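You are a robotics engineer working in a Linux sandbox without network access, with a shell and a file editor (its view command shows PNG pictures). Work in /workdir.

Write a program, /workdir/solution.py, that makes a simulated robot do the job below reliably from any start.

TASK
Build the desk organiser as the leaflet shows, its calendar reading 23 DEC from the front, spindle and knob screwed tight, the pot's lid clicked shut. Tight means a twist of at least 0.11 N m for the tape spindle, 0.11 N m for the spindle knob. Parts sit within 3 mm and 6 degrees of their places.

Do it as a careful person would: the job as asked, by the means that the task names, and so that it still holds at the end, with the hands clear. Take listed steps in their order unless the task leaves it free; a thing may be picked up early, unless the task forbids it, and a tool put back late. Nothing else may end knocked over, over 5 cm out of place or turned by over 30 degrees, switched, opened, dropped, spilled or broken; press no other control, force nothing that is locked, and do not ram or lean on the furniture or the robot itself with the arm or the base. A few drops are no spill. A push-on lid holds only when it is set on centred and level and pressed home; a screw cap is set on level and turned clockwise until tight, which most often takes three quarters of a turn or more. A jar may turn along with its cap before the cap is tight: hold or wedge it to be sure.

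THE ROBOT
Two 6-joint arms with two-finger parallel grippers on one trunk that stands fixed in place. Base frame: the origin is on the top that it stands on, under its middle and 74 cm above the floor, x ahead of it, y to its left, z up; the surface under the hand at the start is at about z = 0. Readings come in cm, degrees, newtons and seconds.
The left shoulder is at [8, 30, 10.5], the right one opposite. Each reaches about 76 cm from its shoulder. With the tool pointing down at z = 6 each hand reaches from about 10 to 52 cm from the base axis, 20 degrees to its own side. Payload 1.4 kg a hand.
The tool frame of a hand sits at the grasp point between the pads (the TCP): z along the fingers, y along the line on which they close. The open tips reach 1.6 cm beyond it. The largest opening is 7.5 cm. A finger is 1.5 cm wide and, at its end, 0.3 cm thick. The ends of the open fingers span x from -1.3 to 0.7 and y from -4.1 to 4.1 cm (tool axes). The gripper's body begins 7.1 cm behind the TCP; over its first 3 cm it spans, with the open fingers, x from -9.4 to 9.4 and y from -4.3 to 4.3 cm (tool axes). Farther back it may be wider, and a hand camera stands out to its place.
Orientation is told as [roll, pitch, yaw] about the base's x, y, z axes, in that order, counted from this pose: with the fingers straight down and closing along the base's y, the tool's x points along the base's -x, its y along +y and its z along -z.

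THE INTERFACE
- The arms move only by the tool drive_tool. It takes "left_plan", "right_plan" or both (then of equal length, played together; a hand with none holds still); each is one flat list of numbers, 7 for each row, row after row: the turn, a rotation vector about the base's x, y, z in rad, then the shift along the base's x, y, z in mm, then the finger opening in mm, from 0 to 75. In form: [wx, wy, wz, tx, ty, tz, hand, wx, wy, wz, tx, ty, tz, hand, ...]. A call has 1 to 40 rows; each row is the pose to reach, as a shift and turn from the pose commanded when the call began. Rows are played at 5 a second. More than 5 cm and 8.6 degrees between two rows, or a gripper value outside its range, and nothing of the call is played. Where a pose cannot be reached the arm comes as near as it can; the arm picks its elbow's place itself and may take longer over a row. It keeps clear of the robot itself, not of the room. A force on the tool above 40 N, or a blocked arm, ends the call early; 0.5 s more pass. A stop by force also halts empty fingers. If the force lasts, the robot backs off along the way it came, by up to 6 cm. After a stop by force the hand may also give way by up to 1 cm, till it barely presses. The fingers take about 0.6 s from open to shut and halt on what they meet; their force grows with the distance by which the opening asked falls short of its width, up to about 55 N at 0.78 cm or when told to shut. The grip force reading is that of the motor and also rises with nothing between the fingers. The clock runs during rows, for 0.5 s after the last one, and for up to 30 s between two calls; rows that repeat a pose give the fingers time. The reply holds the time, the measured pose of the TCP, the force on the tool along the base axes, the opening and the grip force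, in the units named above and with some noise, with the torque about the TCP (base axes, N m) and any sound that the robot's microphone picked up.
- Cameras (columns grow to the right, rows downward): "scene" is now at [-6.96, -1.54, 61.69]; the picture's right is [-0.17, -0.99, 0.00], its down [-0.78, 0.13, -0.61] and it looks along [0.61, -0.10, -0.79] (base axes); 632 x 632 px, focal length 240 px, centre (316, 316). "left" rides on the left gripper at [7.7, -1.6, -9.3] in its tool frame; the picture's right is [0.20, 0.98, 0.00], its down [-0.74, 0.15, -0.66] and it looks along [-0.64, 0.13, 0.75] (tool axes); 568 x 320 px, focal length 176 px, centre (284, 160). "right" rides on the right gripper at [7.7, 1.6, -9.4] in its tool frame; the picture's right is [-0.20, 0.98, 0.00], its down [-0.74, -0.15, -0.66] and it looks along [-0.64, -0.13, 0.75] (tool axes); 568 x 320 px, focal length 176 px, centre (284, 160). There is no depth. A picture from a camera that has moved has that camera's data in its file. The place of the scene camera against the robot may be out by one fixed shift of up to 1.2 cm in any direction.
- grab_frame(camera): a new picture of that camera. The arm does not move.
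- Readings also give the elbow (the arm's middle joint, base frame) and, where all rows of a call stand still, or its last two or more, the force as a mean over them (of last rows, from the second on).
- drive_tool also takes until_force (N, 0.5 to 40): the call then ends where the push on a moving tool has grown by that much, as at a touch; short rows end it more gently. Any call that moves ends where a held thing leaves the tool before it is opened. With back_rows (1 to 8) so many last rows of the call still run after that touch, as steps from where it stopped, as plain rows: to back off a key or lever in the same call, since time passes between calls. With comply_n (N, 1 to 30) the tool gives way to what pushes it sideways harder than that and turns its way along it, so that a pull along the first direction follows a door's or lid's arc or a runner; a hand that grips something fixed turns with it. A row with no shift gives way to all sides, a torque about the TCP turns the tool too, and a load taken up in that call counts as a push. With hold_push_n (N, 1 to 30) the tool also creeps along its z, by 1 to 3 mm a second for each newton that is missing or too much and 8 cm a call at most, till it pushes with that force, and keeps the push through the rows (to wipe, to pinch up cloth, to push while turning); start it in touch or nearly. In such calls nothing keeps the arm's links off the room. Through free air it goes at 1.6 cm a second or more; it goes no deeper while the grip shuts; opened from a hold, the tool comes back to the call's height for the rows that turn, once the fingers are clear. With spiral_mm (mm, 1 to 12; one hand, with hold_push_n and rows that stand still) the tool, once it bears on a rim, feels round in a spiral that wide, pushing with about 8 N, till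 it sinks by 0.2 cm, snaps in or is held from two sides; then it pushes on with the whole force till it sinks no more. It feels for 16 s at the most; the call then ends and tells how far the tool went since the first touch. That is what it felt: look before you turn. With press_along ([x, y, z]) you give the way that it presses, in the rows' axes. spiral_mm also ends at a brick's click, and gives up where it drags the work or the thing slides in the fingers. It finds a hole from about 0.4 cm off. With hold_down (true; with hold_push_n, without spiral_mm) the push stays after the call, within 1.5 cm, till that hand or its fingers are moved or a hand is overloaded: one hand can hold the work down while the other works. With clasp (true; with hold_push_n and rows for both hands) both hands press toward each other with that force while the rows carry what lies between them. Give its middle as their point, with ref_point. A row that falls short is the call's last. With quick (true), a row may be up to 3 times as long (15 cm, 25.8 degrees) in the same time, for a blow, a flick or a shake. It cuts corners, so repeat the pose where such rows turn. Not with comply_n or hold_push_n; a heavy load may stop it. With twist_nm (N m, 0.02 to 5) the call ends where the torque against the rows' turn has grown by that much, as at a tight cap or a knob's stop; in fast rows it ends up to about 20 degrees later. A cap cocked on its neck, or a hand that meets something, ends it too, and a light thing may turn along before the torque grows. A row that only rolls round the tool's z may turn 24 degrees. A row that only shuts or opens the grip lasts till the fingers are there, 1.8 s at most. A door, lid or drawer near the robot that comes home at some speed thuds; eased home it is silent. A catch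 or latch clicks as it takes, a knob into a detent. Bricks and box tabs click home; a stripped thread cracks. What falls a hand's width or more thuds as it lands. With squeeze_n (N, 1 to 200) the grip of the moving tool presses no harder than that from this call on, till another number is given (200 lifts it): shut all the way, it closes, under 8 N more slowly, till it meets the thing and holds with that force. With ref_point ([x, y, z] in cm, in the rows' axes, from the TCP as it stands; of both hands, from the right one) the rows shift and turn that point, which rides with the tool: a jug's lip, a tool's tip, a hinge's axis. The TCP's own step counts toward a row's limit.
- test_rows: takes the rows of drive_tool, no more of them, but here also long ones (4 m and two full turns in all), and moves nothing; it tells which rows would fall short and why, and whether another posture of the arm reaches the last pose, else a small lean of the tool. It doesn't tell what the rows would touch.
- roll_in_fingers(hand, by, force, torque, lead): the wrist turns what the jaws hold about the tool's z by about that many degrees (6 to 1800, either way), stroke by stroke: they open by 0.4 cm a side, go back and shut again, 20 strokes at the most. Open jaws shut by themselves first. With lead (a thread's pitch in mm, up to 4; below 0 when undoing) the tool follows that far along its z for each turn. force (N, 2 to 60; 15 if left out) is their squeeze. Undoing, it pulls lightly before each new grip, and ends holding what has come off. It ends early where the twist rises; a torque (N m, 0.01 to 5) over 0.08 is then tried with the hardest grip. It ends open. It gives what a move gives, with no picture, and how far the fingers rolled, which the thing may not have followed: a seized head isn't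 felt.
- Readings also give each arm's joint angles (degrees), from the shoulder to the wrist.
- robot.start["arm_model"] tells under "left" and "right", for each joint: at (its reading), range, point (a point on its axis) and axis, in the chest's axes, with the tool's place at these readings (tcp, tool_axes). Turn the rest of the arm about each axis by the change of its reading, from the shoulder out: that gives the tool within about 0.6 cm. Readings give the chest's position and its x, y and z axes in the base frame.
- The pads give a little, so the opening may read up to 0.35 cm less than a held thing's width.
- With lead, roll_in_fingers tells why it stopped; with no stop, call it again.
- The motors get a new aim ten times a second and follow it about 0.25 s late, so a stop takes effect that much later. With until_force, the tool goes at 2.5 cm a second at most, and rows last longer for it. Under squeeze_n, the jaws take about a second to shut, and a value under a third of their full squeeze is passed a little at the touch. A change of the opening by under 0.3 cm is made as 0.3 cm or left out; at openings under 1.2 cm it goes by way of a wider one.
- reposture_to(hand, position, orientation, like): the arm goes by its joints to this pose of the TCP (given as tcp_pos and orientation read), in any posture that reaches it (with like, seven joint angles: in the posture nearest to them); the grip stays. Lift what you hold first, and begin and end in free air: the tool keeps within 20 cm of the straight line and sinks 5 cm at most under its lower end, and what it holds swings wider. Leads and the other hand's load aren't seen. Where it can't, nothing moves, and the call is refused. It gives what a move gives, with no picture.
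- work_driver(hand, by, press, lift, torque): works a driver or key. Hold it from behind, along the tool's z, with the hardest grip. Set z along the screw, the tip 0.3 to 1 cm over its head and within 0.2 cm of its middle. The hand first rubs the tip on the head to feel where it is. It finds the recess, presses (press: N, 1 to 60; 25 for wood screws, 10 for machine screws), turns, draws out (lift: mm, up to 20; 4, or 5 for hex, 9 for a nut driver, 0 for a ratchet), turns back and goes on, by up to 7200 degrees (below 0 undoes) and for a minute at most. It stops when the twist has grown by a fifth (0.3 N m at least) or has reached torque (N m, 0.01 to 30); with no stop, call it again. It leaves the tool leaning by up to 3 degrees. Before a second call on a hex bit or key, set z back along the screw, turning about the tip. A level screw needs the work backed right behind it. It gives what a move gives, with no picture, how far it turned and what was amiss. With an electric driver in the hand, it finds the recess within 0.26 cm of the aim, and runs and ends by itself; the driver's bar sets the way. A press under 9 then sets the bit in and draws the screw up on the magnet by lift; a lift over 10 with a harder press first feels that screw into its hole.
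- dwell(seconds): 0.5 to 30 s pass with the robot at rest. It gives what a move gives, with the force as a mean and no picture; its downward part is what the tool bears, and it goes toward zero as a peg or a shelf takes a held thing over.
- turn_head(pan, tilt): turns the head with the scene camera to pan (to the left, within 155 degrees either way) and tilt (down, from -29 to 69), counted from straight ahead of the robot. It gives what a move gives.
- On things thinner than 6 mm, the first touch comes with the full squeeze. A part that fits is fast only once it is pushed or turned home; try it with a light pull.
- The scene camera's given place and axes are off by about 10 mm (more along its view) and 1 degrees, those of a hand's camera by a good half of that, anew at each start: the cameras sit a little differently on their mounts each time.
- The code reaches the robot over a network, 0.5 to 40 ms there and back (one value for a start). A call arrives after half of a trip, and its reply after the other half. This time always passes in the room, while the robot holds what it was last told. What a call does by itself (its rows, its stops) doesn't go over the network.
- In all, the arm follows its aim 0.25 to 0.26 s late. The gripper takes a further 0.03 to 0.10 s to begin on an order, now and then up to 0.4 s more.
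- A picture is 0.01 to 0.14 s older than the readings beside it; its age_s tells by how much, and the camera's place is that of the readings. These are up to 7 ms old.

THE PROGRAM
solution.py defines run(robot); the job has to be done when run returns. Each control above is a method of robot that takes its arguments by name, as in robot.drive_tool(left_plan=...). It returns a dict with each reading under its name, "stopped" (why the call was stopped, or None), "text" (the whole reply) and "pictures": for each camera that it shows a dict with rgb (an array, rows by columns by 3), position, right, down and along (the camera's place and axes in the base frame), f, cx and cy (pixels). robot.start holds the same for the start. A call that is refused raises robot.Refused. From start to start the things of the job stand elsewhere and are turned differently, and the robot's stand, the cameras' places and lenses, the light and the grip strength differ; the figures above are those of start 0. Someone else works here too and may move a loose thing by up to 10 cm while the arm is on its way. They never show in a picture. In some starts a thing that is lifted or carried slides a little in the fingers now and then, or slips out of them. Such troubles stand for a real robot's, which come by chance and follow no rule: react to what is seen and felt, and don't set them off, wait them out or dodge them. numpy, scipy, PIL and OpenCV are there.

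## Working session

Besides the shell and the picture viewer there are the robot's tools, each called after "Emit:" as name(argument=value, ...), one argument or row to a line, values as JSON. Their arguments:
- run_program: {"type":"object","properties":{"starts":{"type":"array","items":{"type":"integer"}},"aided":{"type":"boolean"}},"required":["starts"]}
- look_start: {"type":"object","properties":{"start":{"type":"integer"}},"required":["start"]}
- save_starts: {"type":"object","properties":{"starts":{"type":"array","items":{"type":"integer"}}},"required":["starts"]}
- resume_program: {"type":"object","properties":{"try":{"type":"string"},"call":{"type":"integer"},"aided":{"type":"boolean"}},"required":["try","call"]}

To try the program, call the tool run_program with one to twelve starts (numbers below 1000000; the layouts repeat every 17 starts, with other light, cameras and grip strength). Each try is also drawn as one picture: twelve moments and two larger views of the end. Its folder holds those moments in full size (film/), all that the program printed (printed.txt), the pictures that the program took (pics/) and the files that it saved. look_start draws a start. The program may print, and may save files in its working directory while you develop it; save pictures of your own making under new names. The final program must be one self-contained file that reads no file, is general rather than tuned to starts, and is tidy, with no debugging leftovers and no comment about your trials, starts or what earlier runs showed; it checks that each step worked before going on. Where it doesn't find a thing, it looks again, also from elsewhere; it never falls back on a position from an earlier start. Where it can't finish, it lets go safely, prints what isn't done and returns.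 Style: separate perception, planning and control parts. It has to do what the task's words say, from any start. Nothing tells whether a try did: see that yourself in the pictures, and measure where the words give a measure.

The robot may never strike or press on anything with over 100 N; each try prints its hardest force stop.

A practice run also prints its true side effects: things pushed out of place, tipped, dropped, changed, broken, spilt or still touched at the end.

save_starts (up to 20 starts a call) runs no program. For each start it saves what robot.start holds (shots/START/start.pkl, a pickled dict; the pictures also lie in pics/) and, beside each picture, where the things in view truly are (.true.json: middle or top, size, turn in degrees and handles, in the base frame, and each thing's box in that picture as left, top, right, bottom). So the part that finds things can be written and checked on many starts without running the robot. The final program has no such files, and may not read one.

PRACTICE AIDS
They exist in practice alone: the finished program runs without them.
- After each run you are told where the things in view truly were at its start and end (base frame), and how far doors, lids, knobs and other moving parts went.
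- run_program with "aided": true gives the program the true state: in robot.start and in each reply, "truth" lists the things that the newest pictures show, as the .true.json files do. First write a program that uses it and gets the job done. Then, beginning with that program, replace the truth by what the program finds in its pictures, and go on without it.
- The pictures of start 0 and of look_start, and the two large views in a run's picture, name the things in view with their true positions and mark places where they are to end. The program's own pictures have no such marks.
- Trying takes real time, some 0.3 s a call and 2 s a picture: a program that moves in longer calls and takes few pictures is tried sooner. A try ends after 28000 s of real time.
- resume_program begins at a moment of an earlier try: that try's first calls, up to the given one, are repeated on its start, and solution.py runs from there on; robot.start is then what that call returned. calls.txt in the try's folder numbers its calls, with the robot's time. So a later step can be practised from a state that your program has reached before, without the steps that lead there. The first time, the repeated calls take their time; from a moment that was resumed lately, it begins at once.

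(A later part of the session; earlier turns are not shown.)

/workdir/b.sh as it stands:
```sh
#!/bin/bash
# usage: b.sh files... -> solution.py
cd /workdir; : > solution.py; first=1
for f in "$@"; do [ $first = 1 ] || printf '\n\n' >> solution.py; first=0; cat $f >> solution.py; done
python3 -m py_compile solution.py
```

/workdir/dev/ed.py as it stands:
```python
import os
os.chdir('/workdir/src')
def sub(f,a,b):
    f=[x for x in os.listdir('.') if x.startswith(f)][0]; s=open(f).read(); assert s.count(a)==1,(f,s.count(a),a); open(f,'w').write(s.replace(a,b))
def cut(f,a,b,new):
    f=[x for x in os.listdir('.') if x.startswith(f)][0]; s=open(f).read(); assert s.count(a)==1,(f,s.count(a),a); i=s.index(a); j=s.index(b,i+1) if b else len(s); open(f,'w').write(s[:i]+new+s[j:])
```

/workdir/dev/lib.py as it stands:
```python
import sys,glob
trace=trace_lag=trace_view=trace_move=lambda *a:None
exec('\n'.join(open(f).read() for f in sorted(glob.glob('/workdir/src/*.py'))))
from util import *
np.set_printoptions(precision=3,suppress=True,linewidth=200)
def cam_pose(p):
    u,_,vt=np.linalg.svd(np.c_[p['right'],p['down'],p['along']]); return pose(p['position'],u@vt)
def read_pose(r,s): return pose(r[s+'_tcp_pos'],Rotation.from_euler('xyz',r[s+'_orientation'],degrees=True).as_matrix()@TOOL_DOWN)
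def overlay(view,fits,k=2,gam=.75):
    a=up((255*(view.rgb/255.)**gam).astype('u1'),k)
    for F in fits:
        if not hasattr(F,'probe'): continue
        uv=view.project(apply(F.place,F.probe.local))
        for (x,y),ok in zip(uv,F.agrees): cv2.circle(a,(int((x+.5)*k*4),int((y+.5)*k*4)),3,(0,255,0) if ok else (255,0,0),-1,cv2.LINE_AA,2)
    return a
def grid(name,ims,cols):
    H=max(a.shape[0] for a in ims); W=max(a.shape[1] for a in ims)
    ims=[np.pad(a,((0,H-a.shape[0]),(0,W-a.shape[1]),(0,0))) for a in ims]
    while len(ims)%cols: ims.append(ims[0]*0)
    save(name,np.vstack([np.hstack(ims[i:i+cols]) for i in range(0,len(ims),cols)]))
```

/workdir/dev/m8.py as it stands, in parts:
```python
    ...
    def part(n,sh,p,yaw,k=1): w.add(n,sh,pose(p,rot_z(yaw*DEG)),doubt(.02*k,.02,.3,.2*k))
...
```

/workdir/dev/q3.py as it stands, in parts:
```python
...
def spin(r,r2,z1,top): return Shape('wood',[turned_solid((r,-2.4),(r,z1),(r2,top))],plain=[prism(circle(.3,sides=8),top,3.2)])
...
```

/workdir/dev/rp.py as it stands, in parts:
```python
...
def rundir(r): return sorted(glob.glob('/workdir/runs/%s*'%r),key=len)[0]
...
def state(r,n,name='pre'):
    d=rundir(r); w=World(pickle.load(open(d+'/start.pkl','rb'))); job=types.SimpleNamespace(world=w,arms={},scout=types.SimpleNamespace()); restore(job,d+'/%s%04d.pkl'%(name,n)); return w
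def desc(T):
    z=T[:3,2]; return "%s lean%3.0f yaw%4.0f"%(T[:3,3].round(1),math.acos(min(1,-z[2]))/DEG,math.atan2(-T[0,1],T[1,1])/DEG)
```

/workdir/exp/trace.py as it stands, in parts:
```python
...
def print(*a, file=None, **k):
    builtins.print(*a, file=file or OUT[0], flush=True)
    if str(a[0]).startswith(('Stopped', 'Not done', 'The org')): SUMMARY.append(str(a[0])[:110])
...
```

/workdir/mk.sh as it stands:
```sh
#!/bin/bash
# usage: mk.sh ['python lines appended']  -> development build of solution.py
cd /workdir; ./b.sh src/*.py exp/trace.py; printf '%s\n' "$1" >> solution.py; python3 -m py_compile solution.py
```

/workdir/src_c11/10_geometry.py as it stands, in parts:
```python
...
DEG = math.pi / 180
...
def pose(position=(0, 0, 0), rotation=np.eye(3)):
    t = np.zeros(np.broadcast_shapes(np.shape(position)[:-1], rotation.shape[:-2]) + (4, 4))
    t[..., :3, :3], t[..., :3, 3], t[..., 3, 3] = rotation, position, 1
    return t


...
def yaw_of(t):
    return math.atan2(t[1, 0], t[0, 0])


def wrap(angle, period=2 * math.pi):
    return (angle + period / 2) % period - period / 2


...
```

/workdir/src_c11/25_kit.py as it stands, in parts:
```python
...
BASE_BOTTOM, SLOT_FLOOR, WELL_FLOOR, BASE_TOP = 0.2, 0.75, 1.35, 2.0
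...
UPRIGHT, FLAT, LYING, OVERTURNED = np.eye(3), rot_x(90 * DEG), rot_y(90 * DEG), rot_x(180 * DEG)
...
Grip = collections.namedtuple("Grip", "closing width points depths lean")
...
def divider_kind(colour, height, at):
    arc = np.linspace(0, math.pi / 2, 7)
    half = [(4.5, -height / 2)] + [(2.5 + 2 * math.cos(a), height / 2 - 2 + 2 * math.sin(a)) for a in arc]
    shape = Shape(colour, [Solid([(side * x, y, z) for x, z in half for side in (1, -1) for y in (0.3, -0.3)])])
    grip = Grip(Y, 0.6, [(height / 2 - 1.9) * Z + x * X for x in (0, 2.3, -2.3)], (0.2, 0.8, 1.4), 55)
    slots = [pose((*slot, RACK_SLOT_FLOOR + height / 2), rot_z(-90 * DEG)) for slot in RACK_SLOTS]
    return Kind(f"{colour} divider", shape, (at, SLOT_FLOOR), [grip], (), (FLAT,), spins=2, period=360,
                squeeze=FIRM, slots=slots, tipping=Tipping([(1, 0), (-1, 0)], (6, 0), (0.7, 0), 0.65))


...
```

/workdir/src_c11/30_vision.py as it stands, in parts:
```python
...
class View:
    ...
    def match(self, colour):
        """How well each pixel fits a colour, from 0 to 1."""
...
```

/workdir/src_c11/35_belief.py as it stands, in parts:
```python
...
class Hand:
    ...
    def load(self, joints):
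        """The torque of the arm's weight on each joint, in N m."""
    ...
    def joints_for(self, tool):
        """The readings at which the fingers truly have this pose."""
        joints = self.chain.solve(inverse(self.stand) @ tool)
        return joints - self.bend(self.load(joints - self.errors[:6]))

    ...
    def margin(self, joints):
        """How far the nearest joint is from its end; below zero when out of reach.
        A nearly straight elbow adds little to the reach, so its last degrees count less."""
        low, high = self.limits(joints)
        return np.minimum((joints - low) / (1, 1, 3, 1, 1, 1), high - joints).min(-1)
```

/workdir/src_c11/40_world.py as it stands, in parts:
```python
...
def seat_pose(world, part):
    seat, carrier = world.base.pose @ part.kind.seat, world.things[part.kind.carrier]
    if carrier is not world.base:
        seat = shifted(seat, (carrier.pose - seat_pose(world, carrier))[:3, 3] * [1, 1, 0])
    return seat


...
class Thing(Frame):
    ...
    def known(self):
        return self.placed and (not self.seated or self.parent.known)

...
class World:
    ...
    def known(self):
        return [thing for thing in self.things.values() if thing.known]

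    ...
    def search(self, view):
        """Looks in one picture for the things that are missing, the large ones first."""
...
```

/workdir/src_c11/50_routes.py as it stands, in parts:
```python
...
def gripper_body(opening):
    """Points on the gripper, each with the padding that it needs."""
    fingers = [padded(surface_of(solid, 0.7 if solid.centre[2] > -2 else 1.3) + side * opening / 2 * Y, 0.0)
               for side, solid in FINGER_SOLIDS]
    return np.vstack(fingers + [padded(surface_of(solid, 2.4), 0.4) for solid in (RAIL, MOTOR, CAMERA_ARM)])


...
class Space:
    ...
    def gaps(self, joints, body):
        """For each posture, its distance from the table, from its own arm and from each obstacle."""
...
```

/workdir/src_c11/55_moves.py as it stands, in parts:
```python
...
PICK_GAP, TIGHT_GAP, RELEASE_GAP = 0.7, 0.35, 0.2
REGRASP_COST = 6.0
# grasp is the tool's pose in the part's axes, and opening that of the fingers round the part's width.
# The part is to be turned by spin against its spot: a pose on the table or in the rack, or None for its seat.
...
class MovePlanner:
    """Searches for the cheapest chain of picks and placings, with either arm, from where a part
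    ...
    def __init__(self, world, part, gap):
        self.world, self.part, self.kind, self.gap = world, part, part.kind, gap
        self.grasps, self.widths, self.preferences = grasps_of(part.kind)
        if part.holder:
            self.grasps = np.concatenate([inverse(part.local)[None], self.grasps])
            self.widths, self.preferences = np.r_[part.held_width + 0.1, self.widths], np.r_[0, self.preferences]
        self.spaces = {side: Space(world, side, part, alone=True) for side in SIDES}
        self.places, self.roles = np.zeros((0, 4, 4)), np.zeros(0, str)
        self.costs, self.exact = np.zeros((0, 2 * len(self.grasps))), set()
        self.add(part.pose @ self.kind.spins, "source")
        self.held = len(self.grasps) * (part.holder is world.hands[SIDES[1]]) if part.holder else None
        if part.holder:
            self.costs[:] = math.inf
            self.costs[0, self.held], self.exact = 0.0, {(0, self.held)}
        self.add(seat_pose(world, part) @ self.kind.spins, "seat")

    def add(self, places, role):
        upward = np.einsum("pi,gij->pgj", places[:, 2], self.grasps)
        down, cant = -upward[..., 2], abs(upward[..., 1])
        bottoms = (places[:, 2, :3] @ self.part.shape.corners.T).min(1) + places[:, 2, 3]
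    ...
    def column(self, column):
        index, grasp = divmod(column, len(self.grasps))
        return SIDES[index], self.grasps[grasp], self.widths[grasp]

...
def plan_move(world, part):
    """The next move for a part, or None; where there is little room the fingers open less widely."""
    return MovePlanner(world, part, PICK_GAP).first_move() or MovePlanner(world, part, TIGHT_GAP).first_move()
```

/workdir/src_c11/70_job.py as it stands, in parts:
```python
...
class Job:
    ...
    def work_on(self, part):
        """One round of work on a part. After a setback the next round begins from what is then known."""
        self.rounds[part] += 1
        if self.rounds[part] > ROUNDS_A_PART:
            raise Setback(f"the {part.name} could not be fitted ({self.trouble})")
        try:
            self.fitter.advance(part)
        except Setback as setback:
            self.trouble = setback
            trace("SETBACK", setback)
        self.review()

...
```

View /workdir/v/b.png

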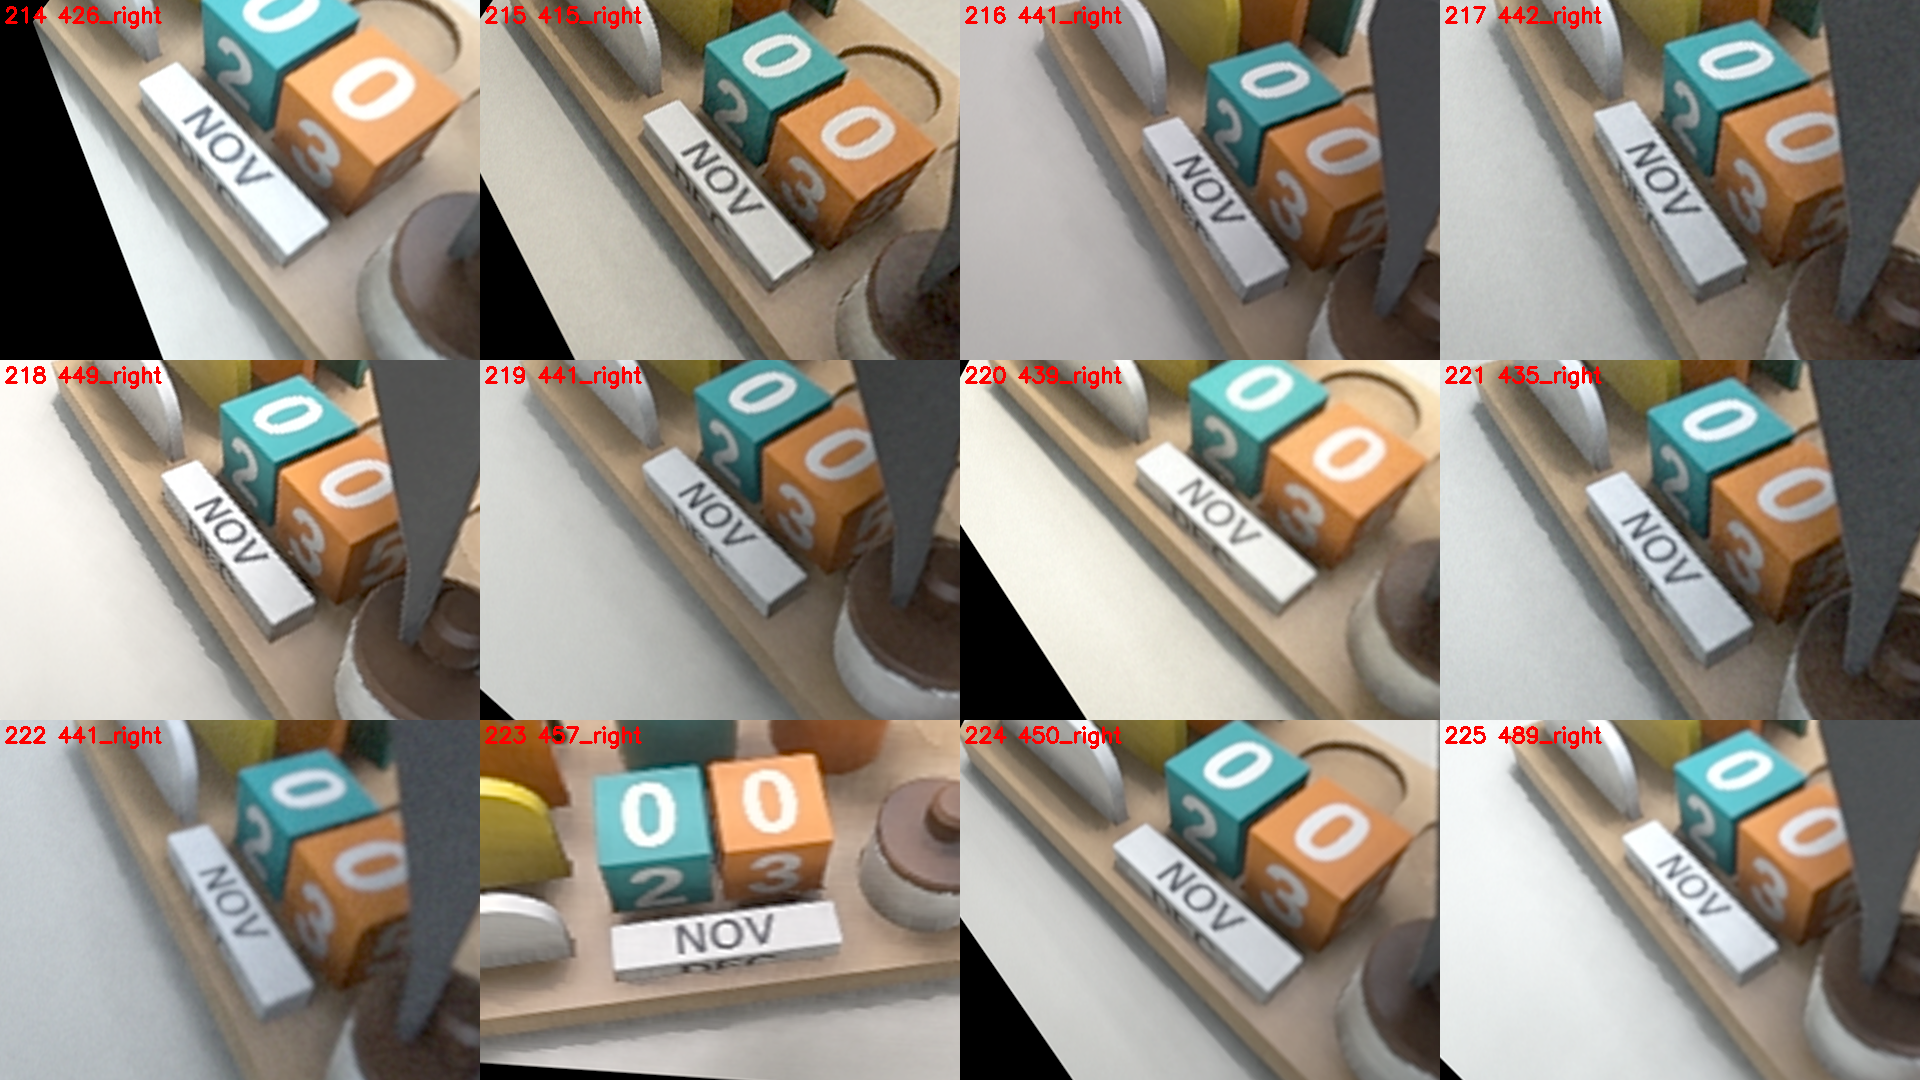

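```bash
cd /workdir && ls shots | head -30; f=$(ls shots/0/pics/*scene*.true.json 2>/dev/null | head -1); echo $f; python3 - <<'EOF'
import json,glob
f=glob.glob('/workdir/shots/0/**/*scene*.true.json',recursive=True)[0]
j=json.load(open(f))
j=j if isinstance(j,list) else j.get('things',j)
for t in j:
    s=json.dumps(t)
    if 'divider' in s or 'base' in s or 'bar' in s: print(s[:500])
EOF
cat dev/rp.py; grep -h "MOVE\|move" runs/032_start157/printed.txt | grep -i divider | cut -c1-250
```

```text
0
1
10
11
12
13
14
15
16
2
3
34
37
38
39
4
40
43
44
48
5
52
54
58
6
69
7
8
9
shots/0/pics/000_scene.true.json
{"name": "organiser base", "centre": [28.4, -18.3, 1.5], "size": [32.0, 14.0, 3.0], "yaw": -89.0, "tilt": 0, "foot_top_z": [0.0, 3.0], "box": [294, 316, 413, 377]}
{"name": "letter divider", "centre": [34.8, 32.1, 2.9], "size": [9.0, 0.6, 5.0], "yaw": -94.0, "tilt": 0, "foot_top_z": [0.4, 5.4], "box": [153, 344, 191, 354]}
{"name": "letter divider", "centre": [23.7, 33.0, 3.7], "size": [9.0, 0.6, 6.5], "yaw": -94.0, "tilt": 0, "foot_top_z": [0.4, 6.9], "box": [136, 380, 182, 394]}
{"name": "letter divider", "centre": [40.4, 31.7, 4.4], "size": [9.0, 0.6, 8.0], "yaw": -94.0, "tilt": 0, "foot_top_z": [0.4, 8.4], "box": [154, 321, 195, 339]}
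{"name": "letter divider", "centre": [29.2, 32.5, 5.2], "size": [9.0, 0.6, 9.5], "yaw": -94.0, "tilt": 0, "foot_top_z": [0.4, 9.9], "box": [137, 353, 187, 373]}
{"name": "month bar", "centre": [23.1, 20.0, 3.1], "size": [7.6, 1.6, 1.6], "yaw": -94.0, "tilt": 0, "foot_top_z": [2.3, 3.9], "box": [196, 376, 229, 387]}
from t1 import *
import types
src=open('/workdir/exp/trace.py').read(); exec(src[src.index('def restore'):src.index('def trace_view')])
def rundir(r): return sorted(glob.glob('/workdir/runs/%s*'%r),key=len)[0]
def picture(r,n):
    d=rundir(r); L=pickle.load(open(d+'/log.pkl','rb')); t=open(d+'/log.txt').read(); first=int(t.split('FIRST ')[1].split()[0]) if 'FIRST ' in t else 0
    e=L[n-1-first]; cam=e[1]['camera']; p=dict(e[3][cam]); p['rgb']=cv2.imread(d+'/p%04d.png'%n)[...,::-1].copy(); return cam,p
def state(r,n,name='pre'):
    d=rundir(r); w=World(pickle.load(open(d+'/start.pkl','rb'))); job=types.SimpleNamespace(world=w,arms={},scout=types.SimpleNamespace()); restore(job,d+'/%s%04d.pkl'%(name,n)); return w
def desc(T):
    z=T[:3,2]; return "%s lean%3.0f yaw%4.0f"%(T[:3,3].round(1),math.acos(min(1,-z[2]))/DEG,math.atan2(-T[0,1],T[1,1])/DEG)
```

```bash
cd /workdir && cat exp/trace.py; cat dev/t1.py | head -30; ls runs/032_start157 | grep -v "^p[0-9]\|^pre" | head -50; grep -i divider runs/032_start157/printed.txt | cut -c1-220 | head -20
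```

```text
# ---- development only ----
import pickle, time, os
np.set_printoptions(precision=2, suppress=True, linewidth=200)
T0 = time.process_time(); NCALL = [0]; JOB = [None]; WALL = collections.Counter()
_init = Job.__init__
def init(self, robot):
    _init(self, robot); JOB[0] = self
    if ONLY: self.parts = [p for p in self.parts if any(o in p.name for o in ONLY)]
class DevStop(BaseException): pass
RUBS = [0]
Job.__init__ = init
import sys, builtins
OUT = [open('log.txt', 'w'), sys.stdout]; SUMMARY = []
def print(*a, file=None, **k):
    builtins.print(*a, file=file or OUT[0], flush=True)
    if str(a[0]).startswith(('Stopped', 'Not done', 'The org')): SUMMARY.append(str(a[0])[:110])
def trace(*a):
    RUBS[0] += a[0] == 'rubbed'
    if a[0] == 'SETBACK':
        SUMMARY.append("%d %s" % (NCALL[0], str(a[1]).replace("the ", "")[:45]))
        if len(SUMMARY) > MAXSET: raise DevStop
    print(' ', *[round(float(x), 2) if isinstance(x, (float, np.floating)) else x for x in a])
def desc(T):
    z = T[:3, 2]; return '%s lean%.0f yaw%.0f' % (T[:3, 3].round(1), math.acos(min(1, -z[2])) / DEG, math.atan2(-T[0, 1], T[1, 1]) / DEG)
def trace_move(job, part, m):
    dest = m.spot if m.spot is not None else seat_pose(job.world, part) @ m.spin
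    print('MOVE call %d cpu %d %s %s %s -> %s %s' % (NCALL[0], time.process_time() - T0, part.name, m.side, desc(part.pose @ m.grasp), desc(dest @ m.grasp), 'seat' if m.spot is None else 'spot'), flush=True)
    snapshot(JOB[0])
def snapshot(job, name='snap'):
    w = job.world; S = dict(cov=w.belief.covariance, busy=job.scout.busy, world={k: getattr(w, k) for k in ('mounts', 'whites', 'looks')}, members=[], arms={s: (a.command, a.opening) for s, a in job.arms.items()})
    for m in w.belief.members:
        d = {k: v for k, v in m.__dict__.items() if k not in ('belief', 'kind', 'shape', 'chain', 'parent')}
        if hasattr(m, 'parent'): d['parent'] = None if m.parent is None else w.belief.members.index(m.parent)
        S['members'].append(d)
    pickle.dump(S, open(name + '%04d.pkl' % NCALL[0], 'wb'))
def restore(job, path):
    S = pickle.load(open(path, 'rb')); w = job.world; w.belief.covariance = S['cov']; job.scout.busy = S['busy']; w.__dict__.update(S['world'])
    for m, d in zip(w.belief.members, S['members']):
        if 'known' in d: d['placed'] = d.pop('known')
        if 'joints' in d: d.setdefault('reading', d['joints'])
        m.__dict__.update(d)
        if d.get('parent') is not None: m.parent = w.belief.members[d['parent']]
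    for s, a in job.arms.items(): a.command, a.opening = S['arms'][s]
def trace_view(w, v):
    k = 2; a = cv2.resize((255 * (v.rgb / 255.) ** .75).astype('u1'), None, fx=k, fy=k, interpolation=cv2.INTER_CUBIC); C = w.cameras[v.camera].pose
    for t in w.known():
        P = inverse(C) @ t.pose
        if not v.shows(apply(P, t.shape.edges[::8, :3])).any(): continue
        pr = EdgeProbe(v, t.shape, P, C[2, :3], w.blockers(v, t))
        for x, y in v.project(apply(P, pr.local)): cv2.circle(a, (int((x + .5) * k * 4), int((y + .5) * k * 4)), 3, (0, 255, 0) if t.seen == w.looks else (255, 0, 0), -1, cv2.LINE_AA, 2)
    cv2.imwrite('o%04d.jpg' % NCALL[0], (a if v.camera == 'scene' else a[::-1, ::-1])[..., ::-1])
    odd = [t.name + ('' if t.known else ':missing') + ('' if t.sure or not t.known else '?') + ('' if t.legible else ':illegible') for t in w.things.values() if not t.fixture and not (t.sure and t.legible) or not t.known]
    print('  look', NCALL[0], v.camera, ', '.join(odd), flush=True)
class Spy:
    def __init__(s, robot): s.robot = robot; s.start = robot.start; s.Refused = robot.Refused; s.log = []; s.clock = 0
    def __getattr__(s, name):
        def call(**kw):
            t = time.time(); r = getattr(s.robot, name)(**kw); NCALL[0] += 1; WALL[name] += time.time() - t
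            if name == 'grab_frame' and JOB[0]: snapshot(JOB[0], 'pre')
            cv2.imwrite('p%04d.png' % NCALL[0], list(r['pictures'].values())[0]['rgb'][..., ::-1]) if name == 'grab_frame' else None
            s.log.append((name, kw, {k: v for k, v in r.items() if k != 'pictures'}, {c: {k: v for k, v in p.items() if k != 'rgb'} for c, p in r.get('pictures', {}).items()}))
            if name != 'grab_frame':
                s.clock = r['clock']
                if s.clock > CLOCK: raise DevStop
                keys = ('clock', 'left', 'right', 'chest', 'head pan', 'stops so far')
                extra = [l for l in r['text'].split('\n') if l.strip() and not l.startswith(keys)]
                side = kw.get('hand') or ('left' if 'left_plan' in kw else 'right')
                if extra or r['stopped'] or VERBOSE: print('   >', NCALL[0], name, {k: v for k, v in kw.items() if 'plan' not in k}, 't', r['clock'], 'F', r.get(side + '_wrist_force'), 'grip', r.get(side + '_opening'), r.get(side + '_gripper_force'), 'STOP' if r['stopped'] else '', extra, flush=True)
            return r
        return call
VERBOSE = False; RESUME = None; ONLY = None; CLOCK = 1700; MAXSET = 8; HOOK = None
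real_run = run
def run(robot):
    spy = Spy(robot)
    try:
        if RESUME:
            NCALL[0] = int(RESUME[-8:-4]); print('FIRST', NCALL[0]); spy.start = pickle.load(open(os.path.dirname(RESUME) + '/start.pkl', 'rb'))
            Scout.begin = lambda self: restore(JOB[0], RESUME)
        pickle.dump(spy.start, open('start.pkl', 'wb'))
        if HOOK: job = Job(spy); job.scout.begin(); return HOOK(job)
        real_run(spy)
    except DevStop: SUMMARY.append('DEVSTOP')
    except Exception as e:
        import traceback; traceback.print_exc(file=OUT[0]); SUMMARY.append('EXCEPTION %r' % e)
    finally:
        pickle.dump(spy.log, open('log.pkl', 'wb')); print('calls', NCALL[0], 'cpu', time.process_time() - T0, {k: round(v) for k, v in WALL.items()}, file=OUT[0])
        builtins.print('calls %d t %d rubs %d; ' % (NCALL[0], spy.clock, RUBS[0]) + '; '.join(SUMMARY)[-500:])
def trace_lag(arm):
    lag = difference(arm.chain.forward(arm.hand.joints), arm.chain.forward(arm.command))
    if norm(lag[:3]) > 0.45: print('  LAG', NCALL[0], lag[:3], lag[3:] / DEG, 'margin %.1f' % (arm.hand.margin(arm.hand.joints) / DEG))
from lib import *
import time
NAME={'organiser base':'base','month bar':'month bar','clip pot':'pot','clip pot lid':'lid','tape spindle':'spindle'}
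def compare(w,tr):
    o=[]
    for t in w.things.values():
        if not t.known: o.append(t.name+':MISSING'); continue
        key={'base':'base','divider':'divider','cup':'cup','cube':'cube','bar':'bar','pot':'clip pot','roll':'roll','lid':'lid','spindle':'spindle'}.get(t.name.split()[-1])
        c=[x for x in tr if key and x['name'].endswith(key)]
        if not c: continue
        b=w.base.pose; tb=tr[0]; G=pose(tb['centre'][:2]+[0],rot_z(tb['yaw']*DEG))@inverse(b)
        d=min(norm((apply(G,t.pose[:3,3])-x['centre'])[:2]) for x in c)
        if d>.7: o.append('%s:%.1f%s'%(t.name,d,t.pose[:3,3].round(1)))
        if not t.legible and 'cube' in t.name+'' or (not t.legible and 'bar' in t.name): o.append(t.name+':illegible')
    return ' '.join(o)
def show(w,v,k=2):
    a=up((255*(v.rgb/255.)**.75).astype('u1'),k); C=w.cameras[v.camera].pose
    for t in w.known():
        Zp=inverse(C)@t.pose; pr=EdgeProbe(v,t.shape,Zp,C[2,:3],w.blockers(v,t))
        for x,y in v.project(apply(Zp,pr.local)): cv2.circle(a,(int((x+.5)*k*4),int((y+.5)*k*4)),3,(0,255,0) if t.seen==w.looks else (255,0,0),-1,cv2.LINE_AA,2)
    return a
if __name__=='__main__':
  ims=[]
  for i in map(int,sys.argv[1:]):
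    st=start(i); w=World(st); log=pickle.load(open(f'../runs/005_start{i}/log.pkl','rb')); tr=truth(i); t0=time.time()
    for e in log:
        if e['pic'] is not None and e['tag']=='park': w.see(e['side'],e['pic'])
    v=w.see('scene',[e['scene'] for e in log if 'scene' in e][0]); w.search(v); print(i,'scene %.1fs'%(time.time()-t0),compare(w,tr))
    a=show(w,v,2.5); c=(v.project(apply(inverse(w.cameras['scene'].pose),[35,-12,0]))*2.5).astype(int); ims.append(a[max(c[1]-330,0):c[1]+200,max(c[0]-600,0):c[0]+500])
    for e in log:
calls.txt
film
film.png
log.pkl
log.txt
o0003.jpg
o0006.jpg
o0007.jpg
o0009.jpg
o0012.jpg
o0014.jpg
o0016.jpg
o0018.jpg
o0020.jpg
o0023.jpg
o0025.jpg
o0027.jpg
o0030.jpg
o0036.jpg
o0038.jpg
o0040.jpg
o0043.jpg
o0047.jpg
o0051.jpg
o0055.jpg
o0059.jpg
o0063.jpg
o0067.jpg
o0071.jpg
o0075.jpg
o0079.jpg
o0083.jpg
o0085.jpg
o0090.jpg
o0092.jpg
o0098.jpg
o0100.jpg
o0102.jpg
o0107.jpg
o0109.jpg
o0112.jpg
o0114.jpg
o0116.jpg
o0123.jpg
o0125.jpg
o0131.jpg
o0133.jpg
o0135.jpg
o0140.jpg
o0142.jpg
```

```bash
cd /workdir/dev && grep -h "MOVE.*divider" ../runs/032_start15[78]/log.txt | cut -c1-200; head -20 lib.py; cat > flip.py <<'EOF'
from rp import *
import re
from multiprocessing import Pool
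def one(d):
    run=d.split('/')[-1]; out=[]
    for l in open(d+'/log.txt'):
        m=re.match(r'MOVE call (\d+) cpu \d+ (\w+ divider)',l)
        if not m: continue
        w=state(run,int(m[1]),'snap'); part=w.things[m[2]]
        if part.holder: continue
        row=[]
        for want in (0,1):
            p=MovePlanner(w,part,PICK_GAP)
            p.costs[1]=math.inf
            base=abs(wrap(yaw_of(part.pose)-yaw_of(w.base.pose)))>1.5
            p.costs[2+(1-want if not base else want)]=math.inf
            c,ch=p.search(400)
            if ch:
                side,g,_=p.column(ch[0][1]); gaps=[p.spaces[side].gaps(w.hands[side].joints_for((p.places[r]@g)[None]),gripper_body(2.0))[0,2:].min() for r in (ch[0][0],ch[0][2])]
                row.append('%.1f %s %s gap %.1f %.1f m %.0f'%(c,side[0],desc(part.pose@g)[-14:],*gaps,w.hands[side].margin(w.hands[side].joints_for(part.pose@g))/DEG))
            else: row.append('inf')
        out.append('%s %-7s keep: %-42s flip: %s'%(run[-3:],m[2].split()[0],*row))
    return out
if __name__=='__main__':
    for o in Pool(6).map(one,sorted(glob.glob('/workdir/runs/032*'))): print('\n'.join(o))
EOF
OMP_NUM_THREADS=1 timeout 560 python3 flip.py
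```

```text
MOVE call 188 cpu 19 teal divider left [25.7 33.3  8.2] lean22 yaw95 -> [33.1 -7.4  8.5] lean23 yaw-90 seat
MOVE call 214 cpu 20 orange divider left [36.9 34.3  6.7] lean15 yaw95 -> [30.  -7.4  7. ] lean15 yaw-90 seat
MOVE call 239 cpu 22 yellow divider left [20.1 32.9  5.2] lean7 yaw95 -> [26.8 -7.4  5.6] lean8 yaw-90 seat
MOVE call 260 cpu 23 white divider left [31.3 33.8  3.7] lean7 yaw95 -> [23.6 -7.4  4.1] lean8 yaw-90 seat
MOVE call 201 cpu 23 teal divider left [28.  32.1  8.2] lean22 yaw91 -> [34.4 -6.3  8.5] lean23 yaw-86 seat
MOVE call 238 cpu 26 orange divider left [39.3 32.3  6.7] lean15 yaw90 -> [31.3 -6.5  7.1] lean15 yaw-86 seat
MOVE call 262 cpu 27 yellow divider left [22.5 32.1  5.2] lean7 yaw91 -> [28.1 -6.8  5.6] lean8 yaw-86 seat
MOVE call 284 cpu 29 white divider left [33.7 32.2  3.7] lean7 yaw91 -> [24.9 -7.   4.1] lean8 yaw-86 seat
import sys,glob
trace=trace_lag=trace_view=trace_move=lambda *a:None
exec('\n'.join(open(f).read() for f in sorted(glob.glob('/workdir/src/*.py'))))
from util import *
np.set_printoptions(precision=3,suppress=True,linewidth=200)
def cam_pose(p):
    u,_,vt=np.linalg.svd(np.c_[p['right'],p['down'],p['along']]); return pose(p['position'],u@vt)
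def read_pose(r,s): return pose(r[s+'_tcp_pos'],Rotation.from_euler('xyz',r[s+'_orientation'],degrees=True).as_matrix()@TOOL_DOWN)
def overlay(view,fits,k=2,gam=.75):
    a=up((255*(view.rgb/255.)**gam).astype('u1'),k)
    for F in fits:
        if not hasattr(F,'probe'): continue
        uv=view.project(apply(F.place,F.probe.local))
        for (x,y),ok in zip(uv,F.agrees): cv2.circle(a,(int((x+.5)*k*4),int((y+.5)*k*4)),3,(0,255,0) if ok else (255,0,0),-1,cv2.LINE_AA,2)
    return a
def grid(name,ims,cols):
    H=max(a.shape[0] for a in ims); W=max(a.shape[1] for a in ims)
    ims=[np.pad(a,((0,H-a.shape[0]),(0,W-a.shape[1]),(0,0))) for a in ims]
    while len(ims)%cols: ims.append(ims[0]*0)
    save(name,np.vstack([np.hstack(ims[i:i+cols]) for i in range(0,len(ims),cols)]))
157 teal    keep: 8.6 l ean 23 yaw -85 gap 3.2 3.2 m 13      flip: inf
157 orange  keep: 7.9 l ean 15 yaw -85 gap 3.2 0.3 m 19      flip: inf
157 yellow  keep: 7.4 l ean  8 yaw -85 gap 1.9 0.3 m 19      flip: inf
157 white   keep: 7.0 l ean  8 yaw -85 gap 0.4 0.3 m 27      flip: inf
158 teal    keep: 8.5 l ean 23 yaw -89 gap 3.2 3.2 m 13      flip: inf
158 orange  keep: 7.8 l ean 15 yaw -90 gap 3.2 0.3 m 18      flip: inf
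158 yellow  keep: 7.2 l ean  8 yaw -89 gap 1.9 0.3 m 21      flip: inf
158 white   keep: 7.0 l ean  8 yaw -89 gap 0.4 0.3 m 27      flip: inf
159 teal    keep: 8.1 l ean 15 yaw -89 gap 3.2 3.2 m 17      flip: inf
159 orange  keep: 7.7 l ean 15 yaw -89 gap 3.2 0.3 m 22      flip: inf
159 yellow  keep: 7.1 l ean  8 yaw -89 gap 1.9 0.3 m 19      flip: inf
159 white   keep: 6.9 l ean  8 yaw -89 gap 0.4 0.3 m 27      flip: inf
161 teal    keep: 8.6 l ean 22 yaw -89 gap 3.2 3.2 m 10      flip: inf
161 orange  keep: 7.7 l ean 15 yaw -89 gap 3.2 0.3 m 19      flip: inf
161 yellow  keep: 7.1 l ean  8 yaw -88 gap 1.9 0.3 m 21      flip: inf
161 white   keep: 7.0 l ean  8 yaw -88 gap 0.4 0.3 m 23      flip: inf
162 teal    keep: 8.6 l ean 22 yaw -90 gap 3.2 3.2 m 14      flip: inf
162 orange  keep: 7.8 l ean 15 yaw -90 gap 3.2 0.3 m 20      flip: inf
162 yellow  keep: 7.2 l ean  8 yaw -90 gap 1.9 0.3 m 22      flip: inf
162 white   keep: 6.9 l ean  7 yaw -90 gap 0.4 0.3 m 25      flip: inf
166 teal    keep: 8.5 l ean 23 yaw -90 gap 3.2 3.2 m 15      flip: inf
166 orange  keep: 7.7 l ean 15 yaw -90 gap 3.2 0.3 m 21      flip: inf
166 yellow  keep: 7.2 l ean  8 yaw -90 gap 1.9 0.3 m 20      flip: inf
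166 white   keep: 7.0 l ean  8 yaw -90 gap 0.4 0.3 m 28      flip: inf
168 teal    keep: 7.8 l ean 15 yaw -92 gap 3.2 3.2 m 16      flip: inf
168 orange  keep: 7.3 l ean  8 yaw -92 gap 3.2 0.3 m 23      flip: inf
168 yellow  keep: 7.0 l ean  8 yaw -92 gap 1.9 0.3 m 20      flip: inf
168 white   keep: 6.7 l ean  0 yaw -92 gap 0.5 0.3 m 27      flip: inf
171 teal    keep: 8.4 l ean 22 yaw -90 gap 3.2 3.2 m 15      flip: inf
171 orange  keep: 7.7 l ean 15 yaw -90 gap 3.2 0.3 m 19      flip: inf
171 yellow  keep: 7.1 l ean  8 yaw -89 gap 1.9 0.3 m 23      flip: inf
171 white   keep: 6.9 l ean  7 yaw -89 gap 0.4 0.3 m 27      flip: inf
173 teal    keep: 8.6 l ean 22 yaw -90 gap 3.2 3.2 m 14      flip: inf
173 orange  keep: 7.8 l ean 15 yaw -90 gap 3.2 0.3 m 21      flip: inf
173 yellow  keep: 7.1 l ean  8 yaw -90 gap 1.9 0.3 m 21      flip: inf
173 white   keep: 6.9 l ean  0 yaw -90 gap 0.5 0.3 m 29      flip: inf
177 teal    keep: 7.9 l ean 15 yaw -89 gap 3.2 3.2 m 14      flip: inf
177 orange  keep: 7.4 l ean  7 yaw -89 gap 3.2 0.3 m 24      flip: inf
177 yellow  keep: inf                                        flip: inf
177 white   keep: 6.7 l ean  0 yaw -89 gap 0.5 0.3 m 30      flip: inf
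181 teal    keep: 9.2 l ean 22 yaw -89 gap 3.2 3.2 m 13      flip: inf
181 orange  keep: 8.0 l ean 15 yaw -89 gap 3.2 0.3 m 20      flip: inf
181 yellow  keep: 7.3 l ean  8 yaw -89 gap 1.9 0.3 m 23      flip: inf
181 white   keep: 7.0 l ean  8 yaw -89 gap 0.4 0.3 m 25      flip: inf
184 teal    keep: 8.5 l ean 22 yaw -90 gap 3.2 3.2 m 12      flip: inf
184 orange  keep: 7.7 l ean 15 yaw -90 gap 3.2 0.3 m 21      flip: inf
184 yellow  keep: 7.2 l ean  8 yaw -90 gap 1.9 0.3 m 20      flip: inf
184 white   keep: 7.0 l ean  8 yaw -90 gap 0.4 0.3 m 25      flip: inf
```

```bash
cd /workdir/dev && cat > _e.py <<'EOF'
from ed import *
sub('25', '''    grip = Grip(Y, 0.6, [(height / 2 - 1.9) * Z + x * X for x in (0, 2.3, -2.3)], (0.2, 0.8, 1.4), 55)
''', '''    points = [(height / 2 - 1.9) * Z + x * X for x in (0, 2.3, -2.3)]
    grips = [Grip(side * Y, 0.6, points, (0.2, 0.8, 1.4), 55) for side in (1, -1)]
''')
sub('25', '''(at, SLOT_FLOOR), [grip], (), (FLAT,)''', '''(at, SLOT_FLOOR), grips, (), (FLAT,)''')
sub('55', '''REGRASP_COST = 6.0
''', '''REGRASP_COST, TURNABOUT_COST = 6.0, 2.5
''')
sub('55', '''        self.add(seat_pose(world, part) @ self.kind.spins, "seat")
''', '''        self.add(seat_pose(world, part) @ self.kind.spins, "seat")
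        if len(self.kind.spins) == 2:
            # A part that fits either way round keeps, if it can, the facing in which it came.
            self.costs[1::2] += TURNABOUT_COST
''')
sub('70', '''            self.trouble = setback
''', '''            print(f"Setback with the {part.name}: {setback}.")
            self.trouble = setback
''')
EOF
OMP_NUM_THREADS=1 python3 _e.py; cat > flip.py <<'EOF'
from rp import *
import re
from multiprocessing import Pool
def one(d):
    run=d.split('/')[-1]; out=[]
    for l in open(d+'/log.txt'):
        m=re.match(r'MOVE call (\d+) cpu \d+ (\w+ divider)',l)
        if not m: continue
        w=state(run,int(m[1]),'snap'); part=w.things[m[2]]; t=time.process_time()
        mv=plan_move(w,part)
        out.append('%s %s:%s%s%s %.1fs'%(m[2][0],'H' if part.holder else '',mv and mv.side[0],mv and ('keep' if mv.spin[0,0]>0 else 'FLIP'),mv and ('' if mv.spot is None else ' spot'),time.process_time()-t)+(' yaw%d'%(yaw_of(part.pose)/DEG) if abs(yaw_of(part.pose)/DEG+90)>20 else ''))
    return run[:3]+' '+run[-3:]+' '+' | '.join(out)
if __name__=='__main__':
    for o in Pool(6).map(one,sorted(glob.glob('/workdir/runs/03[12]*'))): print(o)
EOF
OMP_NUM_THREADS=1 timeout 560 python3 flip.py; grep -n "yellow divider" ../runs/032_start177/log.txt | cut -c1-200 | head
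```

```text
031 145 t :lkeep 0.0s | t H:lFLIP 0.0s yaw84 | o :lkeep 0.0s | y :lkeep 0.0s | w :lkeep 0.0s
031 146 t :lkeep 0.0s | o :lkeep 0.0s | y :lkeep 0.0s | w :lkeep 0.0s
031 147 t :lkeep 0.1s | o :lkeep 0.0s | y :lkeep 0.0s | w :lkeep 0.0s
031 148 t :lkeep 0.0s | o :lkeep 0.0s | y :lkeep 0.0s | w :lkeep 0.0s
031 149 t :lkeep 0.0s | o :lkeep 0.0s | y :lkeep 0.0s | w :lkeep 0.0s
031 150 t :lkeep 0.0s | o :lkeep 0.0s | y :lkeep 0.0s | w :lkeep 0.0s
031 151 t :lkeep 0.0s | o :lkeep 0.0s | y :lkeep 0.0s | y H:lFLIP 0.0s yaw89 | w :lkeep 0.0s
031 152 t :lkeep 0.0s | o :lkeep 0.0s | y :lkeep 0.0s | w :lkeep 0.0s
031 153 t :lkeep 0.0s | o :lkeep 0.0s | y :lkeep 0.0s | w :lkeep 0.0s
031 155 t :lkeep 0.0s | o :lkeep 0.0s | y :lkeep 0.0s | w :lkeep 0.0s
031 156 t :lkeep 0.0s | o :lkeep 0.0s | o H:lFLIP 0.0s yaw83 | y :lkeep 0.0s | w :lkeep 0.0s
031 160 t :lkeep 0.0s | o :lkeep 0.0s | y :rkeep 0.6s | w :lkeep 0.0s
032 157 t :lkeep 0.0s | o :lkeep 0.0s | y :lkeep 0.0s | w :lkeep 0.0s
032 158 t :lkeep 0.0s | o :lkeep 0.0s | y :lkeep 0.0s | w :lkeep 0.0s
032 159 t :lkeep 0.0s | o :lkeep 0.0s | y :lkeep 0.0s | w :lkeep 0.0s
032 161 t :lkeep 0.0s | o :lkeep 0.0s | y :lkeep 0.0s | w :lkeep 0.0s | w H:lFLIP 0.0s yaw85
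032 162 t :lkeep 0.0s | o :lkeep 0.0s | y :lkeep 0.0s | w :lkeep 0.0s
032 166 t :lkeep 0.0s | o :lkeep 0.0s | y :lkeep 0.0s | w :lkeep 0.0s
032 168 t :lkeep 0.0s | o :lkeep 0.0s | y :lkeep 0.0s | w :lkeep 0.0s
032 171 t :lkeep 0.0s | o :lkeep 0.0s | y :lkeep 0.0s | w :lkeep 0.0s
032 173 t :lkeep 0.0s | o :lkeep 0.0s | y :lkeep 0.0s | w :lkeep 0.0s
032 177 t :lkeep 0.0s | o :lkeep 0.0s | y :rkeep 0.7s | w :lkeep 0.0s
032 181 t :lkeep 0.0s | o :lkeep 0.0s | y :lkeep 0.0s | w :lkeep 0.0s
032 184 t :lkeep 0.0s | t H:lFLIP 0.0s yaw88 | o :lkeep 0.0s | y :lkeep 0.0s | w :lkeep 0.0s | w H:lFLIP 0.0s yaw87
1:  look 3 left base:missing, tray:missing, rack:missing, leaflet:missing, spindle:missing, pink roll:missing, green roll:missing, blue roll:missing, knob:missing, teal divider:missing, orange divider
2:  look 6 right base:missing, tray:missing, rack:missing, leaflet:missing, spindle:missing, pink roll:missing, green roll:missing, blue roll:missing, knob:missing, teal divider:missing, orange divide
3:  look 7 scene base:missing, tray:missing, rack:missing, leaflet:missing, spindle:missing, pink roll:missing, green roll:missing, blue roll:missing, knob:missing, teal divider:missing, orange divide
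4:  look 7 scene spindle?, pink roll:missing, green roll:missing, blue roll:missing, knob:missing, teal divider?, orange divider?, yellow divider?, white divider?, teal cube?:illegible, orange cube?:i
6:  look 9 left spindle?, pink roll:missing, green roll:missing, blue roll:missing, knob:missing, teal divider?, yellow divider?, white divider?, teal cube:illegible, month bar?:illegible, pot?:illegi
7:  look 9 left spindle?, pink roll?, green roll:missing, blue roll:missing, knob:missing, teal divider?, yellow divider?, white divider?, teal cube:illegible, month bar?:illegible, pot?:illegible, li
9:  look 12 right spindle?, pink roll?, green roll:missing, blue roll:missing, knob:missing, teal divider?, yellow divider?, white divider?, teal cube:illegible, month bar?:illegible, pot?:illegible, 
10:  look 12 right spindle?, pink roll?, green roll:missing, blue roll:missing, knob:missing, teal divider?, yellow divider?, white divider?, teal cube:illegible, month bar?:illegible, pot?:illegible,
12:  look 14 right green roll:missing, blue roll:missing, knob:missing, teal divider?, yellow divider?, white divider?, teal cube:illegible, month bar?:illegible, pot:missing:illegible
13:  look 14 right blue roll:missing, knob:missing, teal divider?, yellow divider?, white divider?, teal cube:illegible, month bar?:illegible
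```

```bash
cd /workdir/dev && grep -h "MOVE.*divider\|MOVE.*teal cube" ../runs/032_start177/log.txt ../runs/031_start160/log.txt | cut -c1-200; cat > flip2.py <<'EOF'
from rp import *
import re
for run in ('032_start177','031_start160'):
    d=rundir(run)
    for l in open(d+'/log.txt'):
        m=re.match(r'MOVE call (\d+) cpu \d+ (yellow divider)',l)
        if not m: continue
        w=state(run,int(m[1]),'snap'); part=w.things[m[2]]
        print([(t.name,t.pose[:3,3].round(1)) for t in w.known() if t.pose[1,3]>5])
        for T in (0,2.5,100):
            TURNABOUT_COST=T; import rp,lib; lib.TURNABOUT_COST=T
            p=MovePlanner(w,part,PICK_GAP); c,ch=p.search(400); mv=plan_move(w,part)
            print(T,round(c,1),mv.side,desc(part.pose@mv.grasp),desc(seat_pose(w,part)@mv.spin@mv.grasp),mv.spin[0,0],w.hands[mv.side].margin(w.hands[mv.side].joints_for(part.pose@mv.grasp))/DEG)
EOF
OMP_NUM_THREADS=1 python3 flip2.py
```

```text
MOVE call 288 cpu 24 teal divider left [23.2 32.6  8.2] lean15 yaw91 -> [31.7 -6.   8.6] lean15 yaw-97 seat
MOVE call 313 cpu 25 orange divider left [34.5 32.8  6.7] lean8 yaw91 -> [28.5 -5.5  7.1] lean8 yaw-97 seat
MOVE call 335 cpu 27 yellow divider right [17.6 31.6  6. ] lean45 yaw91 -> [25.2 -6.1  6.4] lean45 yaw83 seat
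MOVE call 367 cpu 29 white divider left [28.8 32.7  3.7] lean0 yaw91 -> [22.2 -4.7  4.1] lean0 yaw-97 seat
MOVE call 392 cpu 30 teal cube left [42.2 25.7  2.6] lean15 yaw58 -> [ 24.2 -12.6   4. ] lean15 yaw-97 seat
MOVE call 282 cpu 33 teal divider left [23.6 32.2  8.2] lean15 yaw90 -> [31.6 -6.7  8.6] lean15 yaw-98 seat
MOVE call 308 cpu 35 orange divider left [34.8 32.4  6.7] lean7 yaw-90 -> [28.5 -6.2  7.1] lean8 yaw-98 seat
MOVE call 334 cpu 37 yellow divider right [18.  31.3  6. ] lean45 yaw90 -> [25.1 -6.8  6.4] lean45 yaw82 seat
MOVE call 361 cpu 39 white divider left [29.2 32.3  3.7] lean0 yaw90 -> [22.1 -5.4  4.1] lean0 yaw-98 seat
MOVE call 395 cpu 42 teal cube left [42.5 25.1  2.5] lean15 yaw57 -> [ 24.1 -13.2   4. ] lean15 yaw-98 seat
[('rack', array([26.1, 26.2, -0. ])), ('yellow divider', array([17.6, 32.6,  3.6])), ('white divider', array([28.8, 32.8,  2.9])), ('teal cube', array([42.3, 25.9,  1.7])), ('orange cube', array([25.7, 19.7,  3.4])), ('month bar', array([18.2, 19.5,  3. ]))]
0 16.4 right [17.6 31.6  6. ] lean 45 yaw  91 [25.2 -6.1  6.4] lean 45 yaw  83 1.0 4.466013910325772
2.5 16.4 right [17.6 31.6  6. ] lean 45 yaw  91 [25.2 -6.1  6.4] lean 45 yaw  83 1.0 4.466013910325772
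100 16.4 right [17.6 31.6  6. ] lean 45 yaw  91 [25.2 -6.1  6.4] lean 45 yaw  83 1.0 4.466013910325772
[('rack', array([26.4, 25.8, -0. ])), ('yellow divider', array([18. , 32.3,  3.6])), ('white divider', array([29.2, 32.3,  2.9])), ('teal cube', array([42.7, 25.2,  1.6])), ('orange cube', array([25.9, 19.3,  3.4])), ('month bar', array([18.4, 19.2,  3.1]))]
0 16.2 right [18.  31.3  6. ] lean 45 yaw  90 [25.1 -6.8  6.4] lean 45 yaw  82 1.0 4.564430446117066
2.5 16.2 right [18.  31.3  6. ] lean 45 yaw  90 [25.1 -6.8  6.4] lean 45 yaw  82 1.0 4.564430446117066
100 16.2 right [18.  31.3  6. ] lean 45 yaw  90 [25.1 -6.8  6.4] lean 45 yaw  82 1.0 4.564430446117066
```

```bash
cd /workdir && ./mk.sh 'CLOCK=1900; MAXSET=10'
```

```text
(no output)
```

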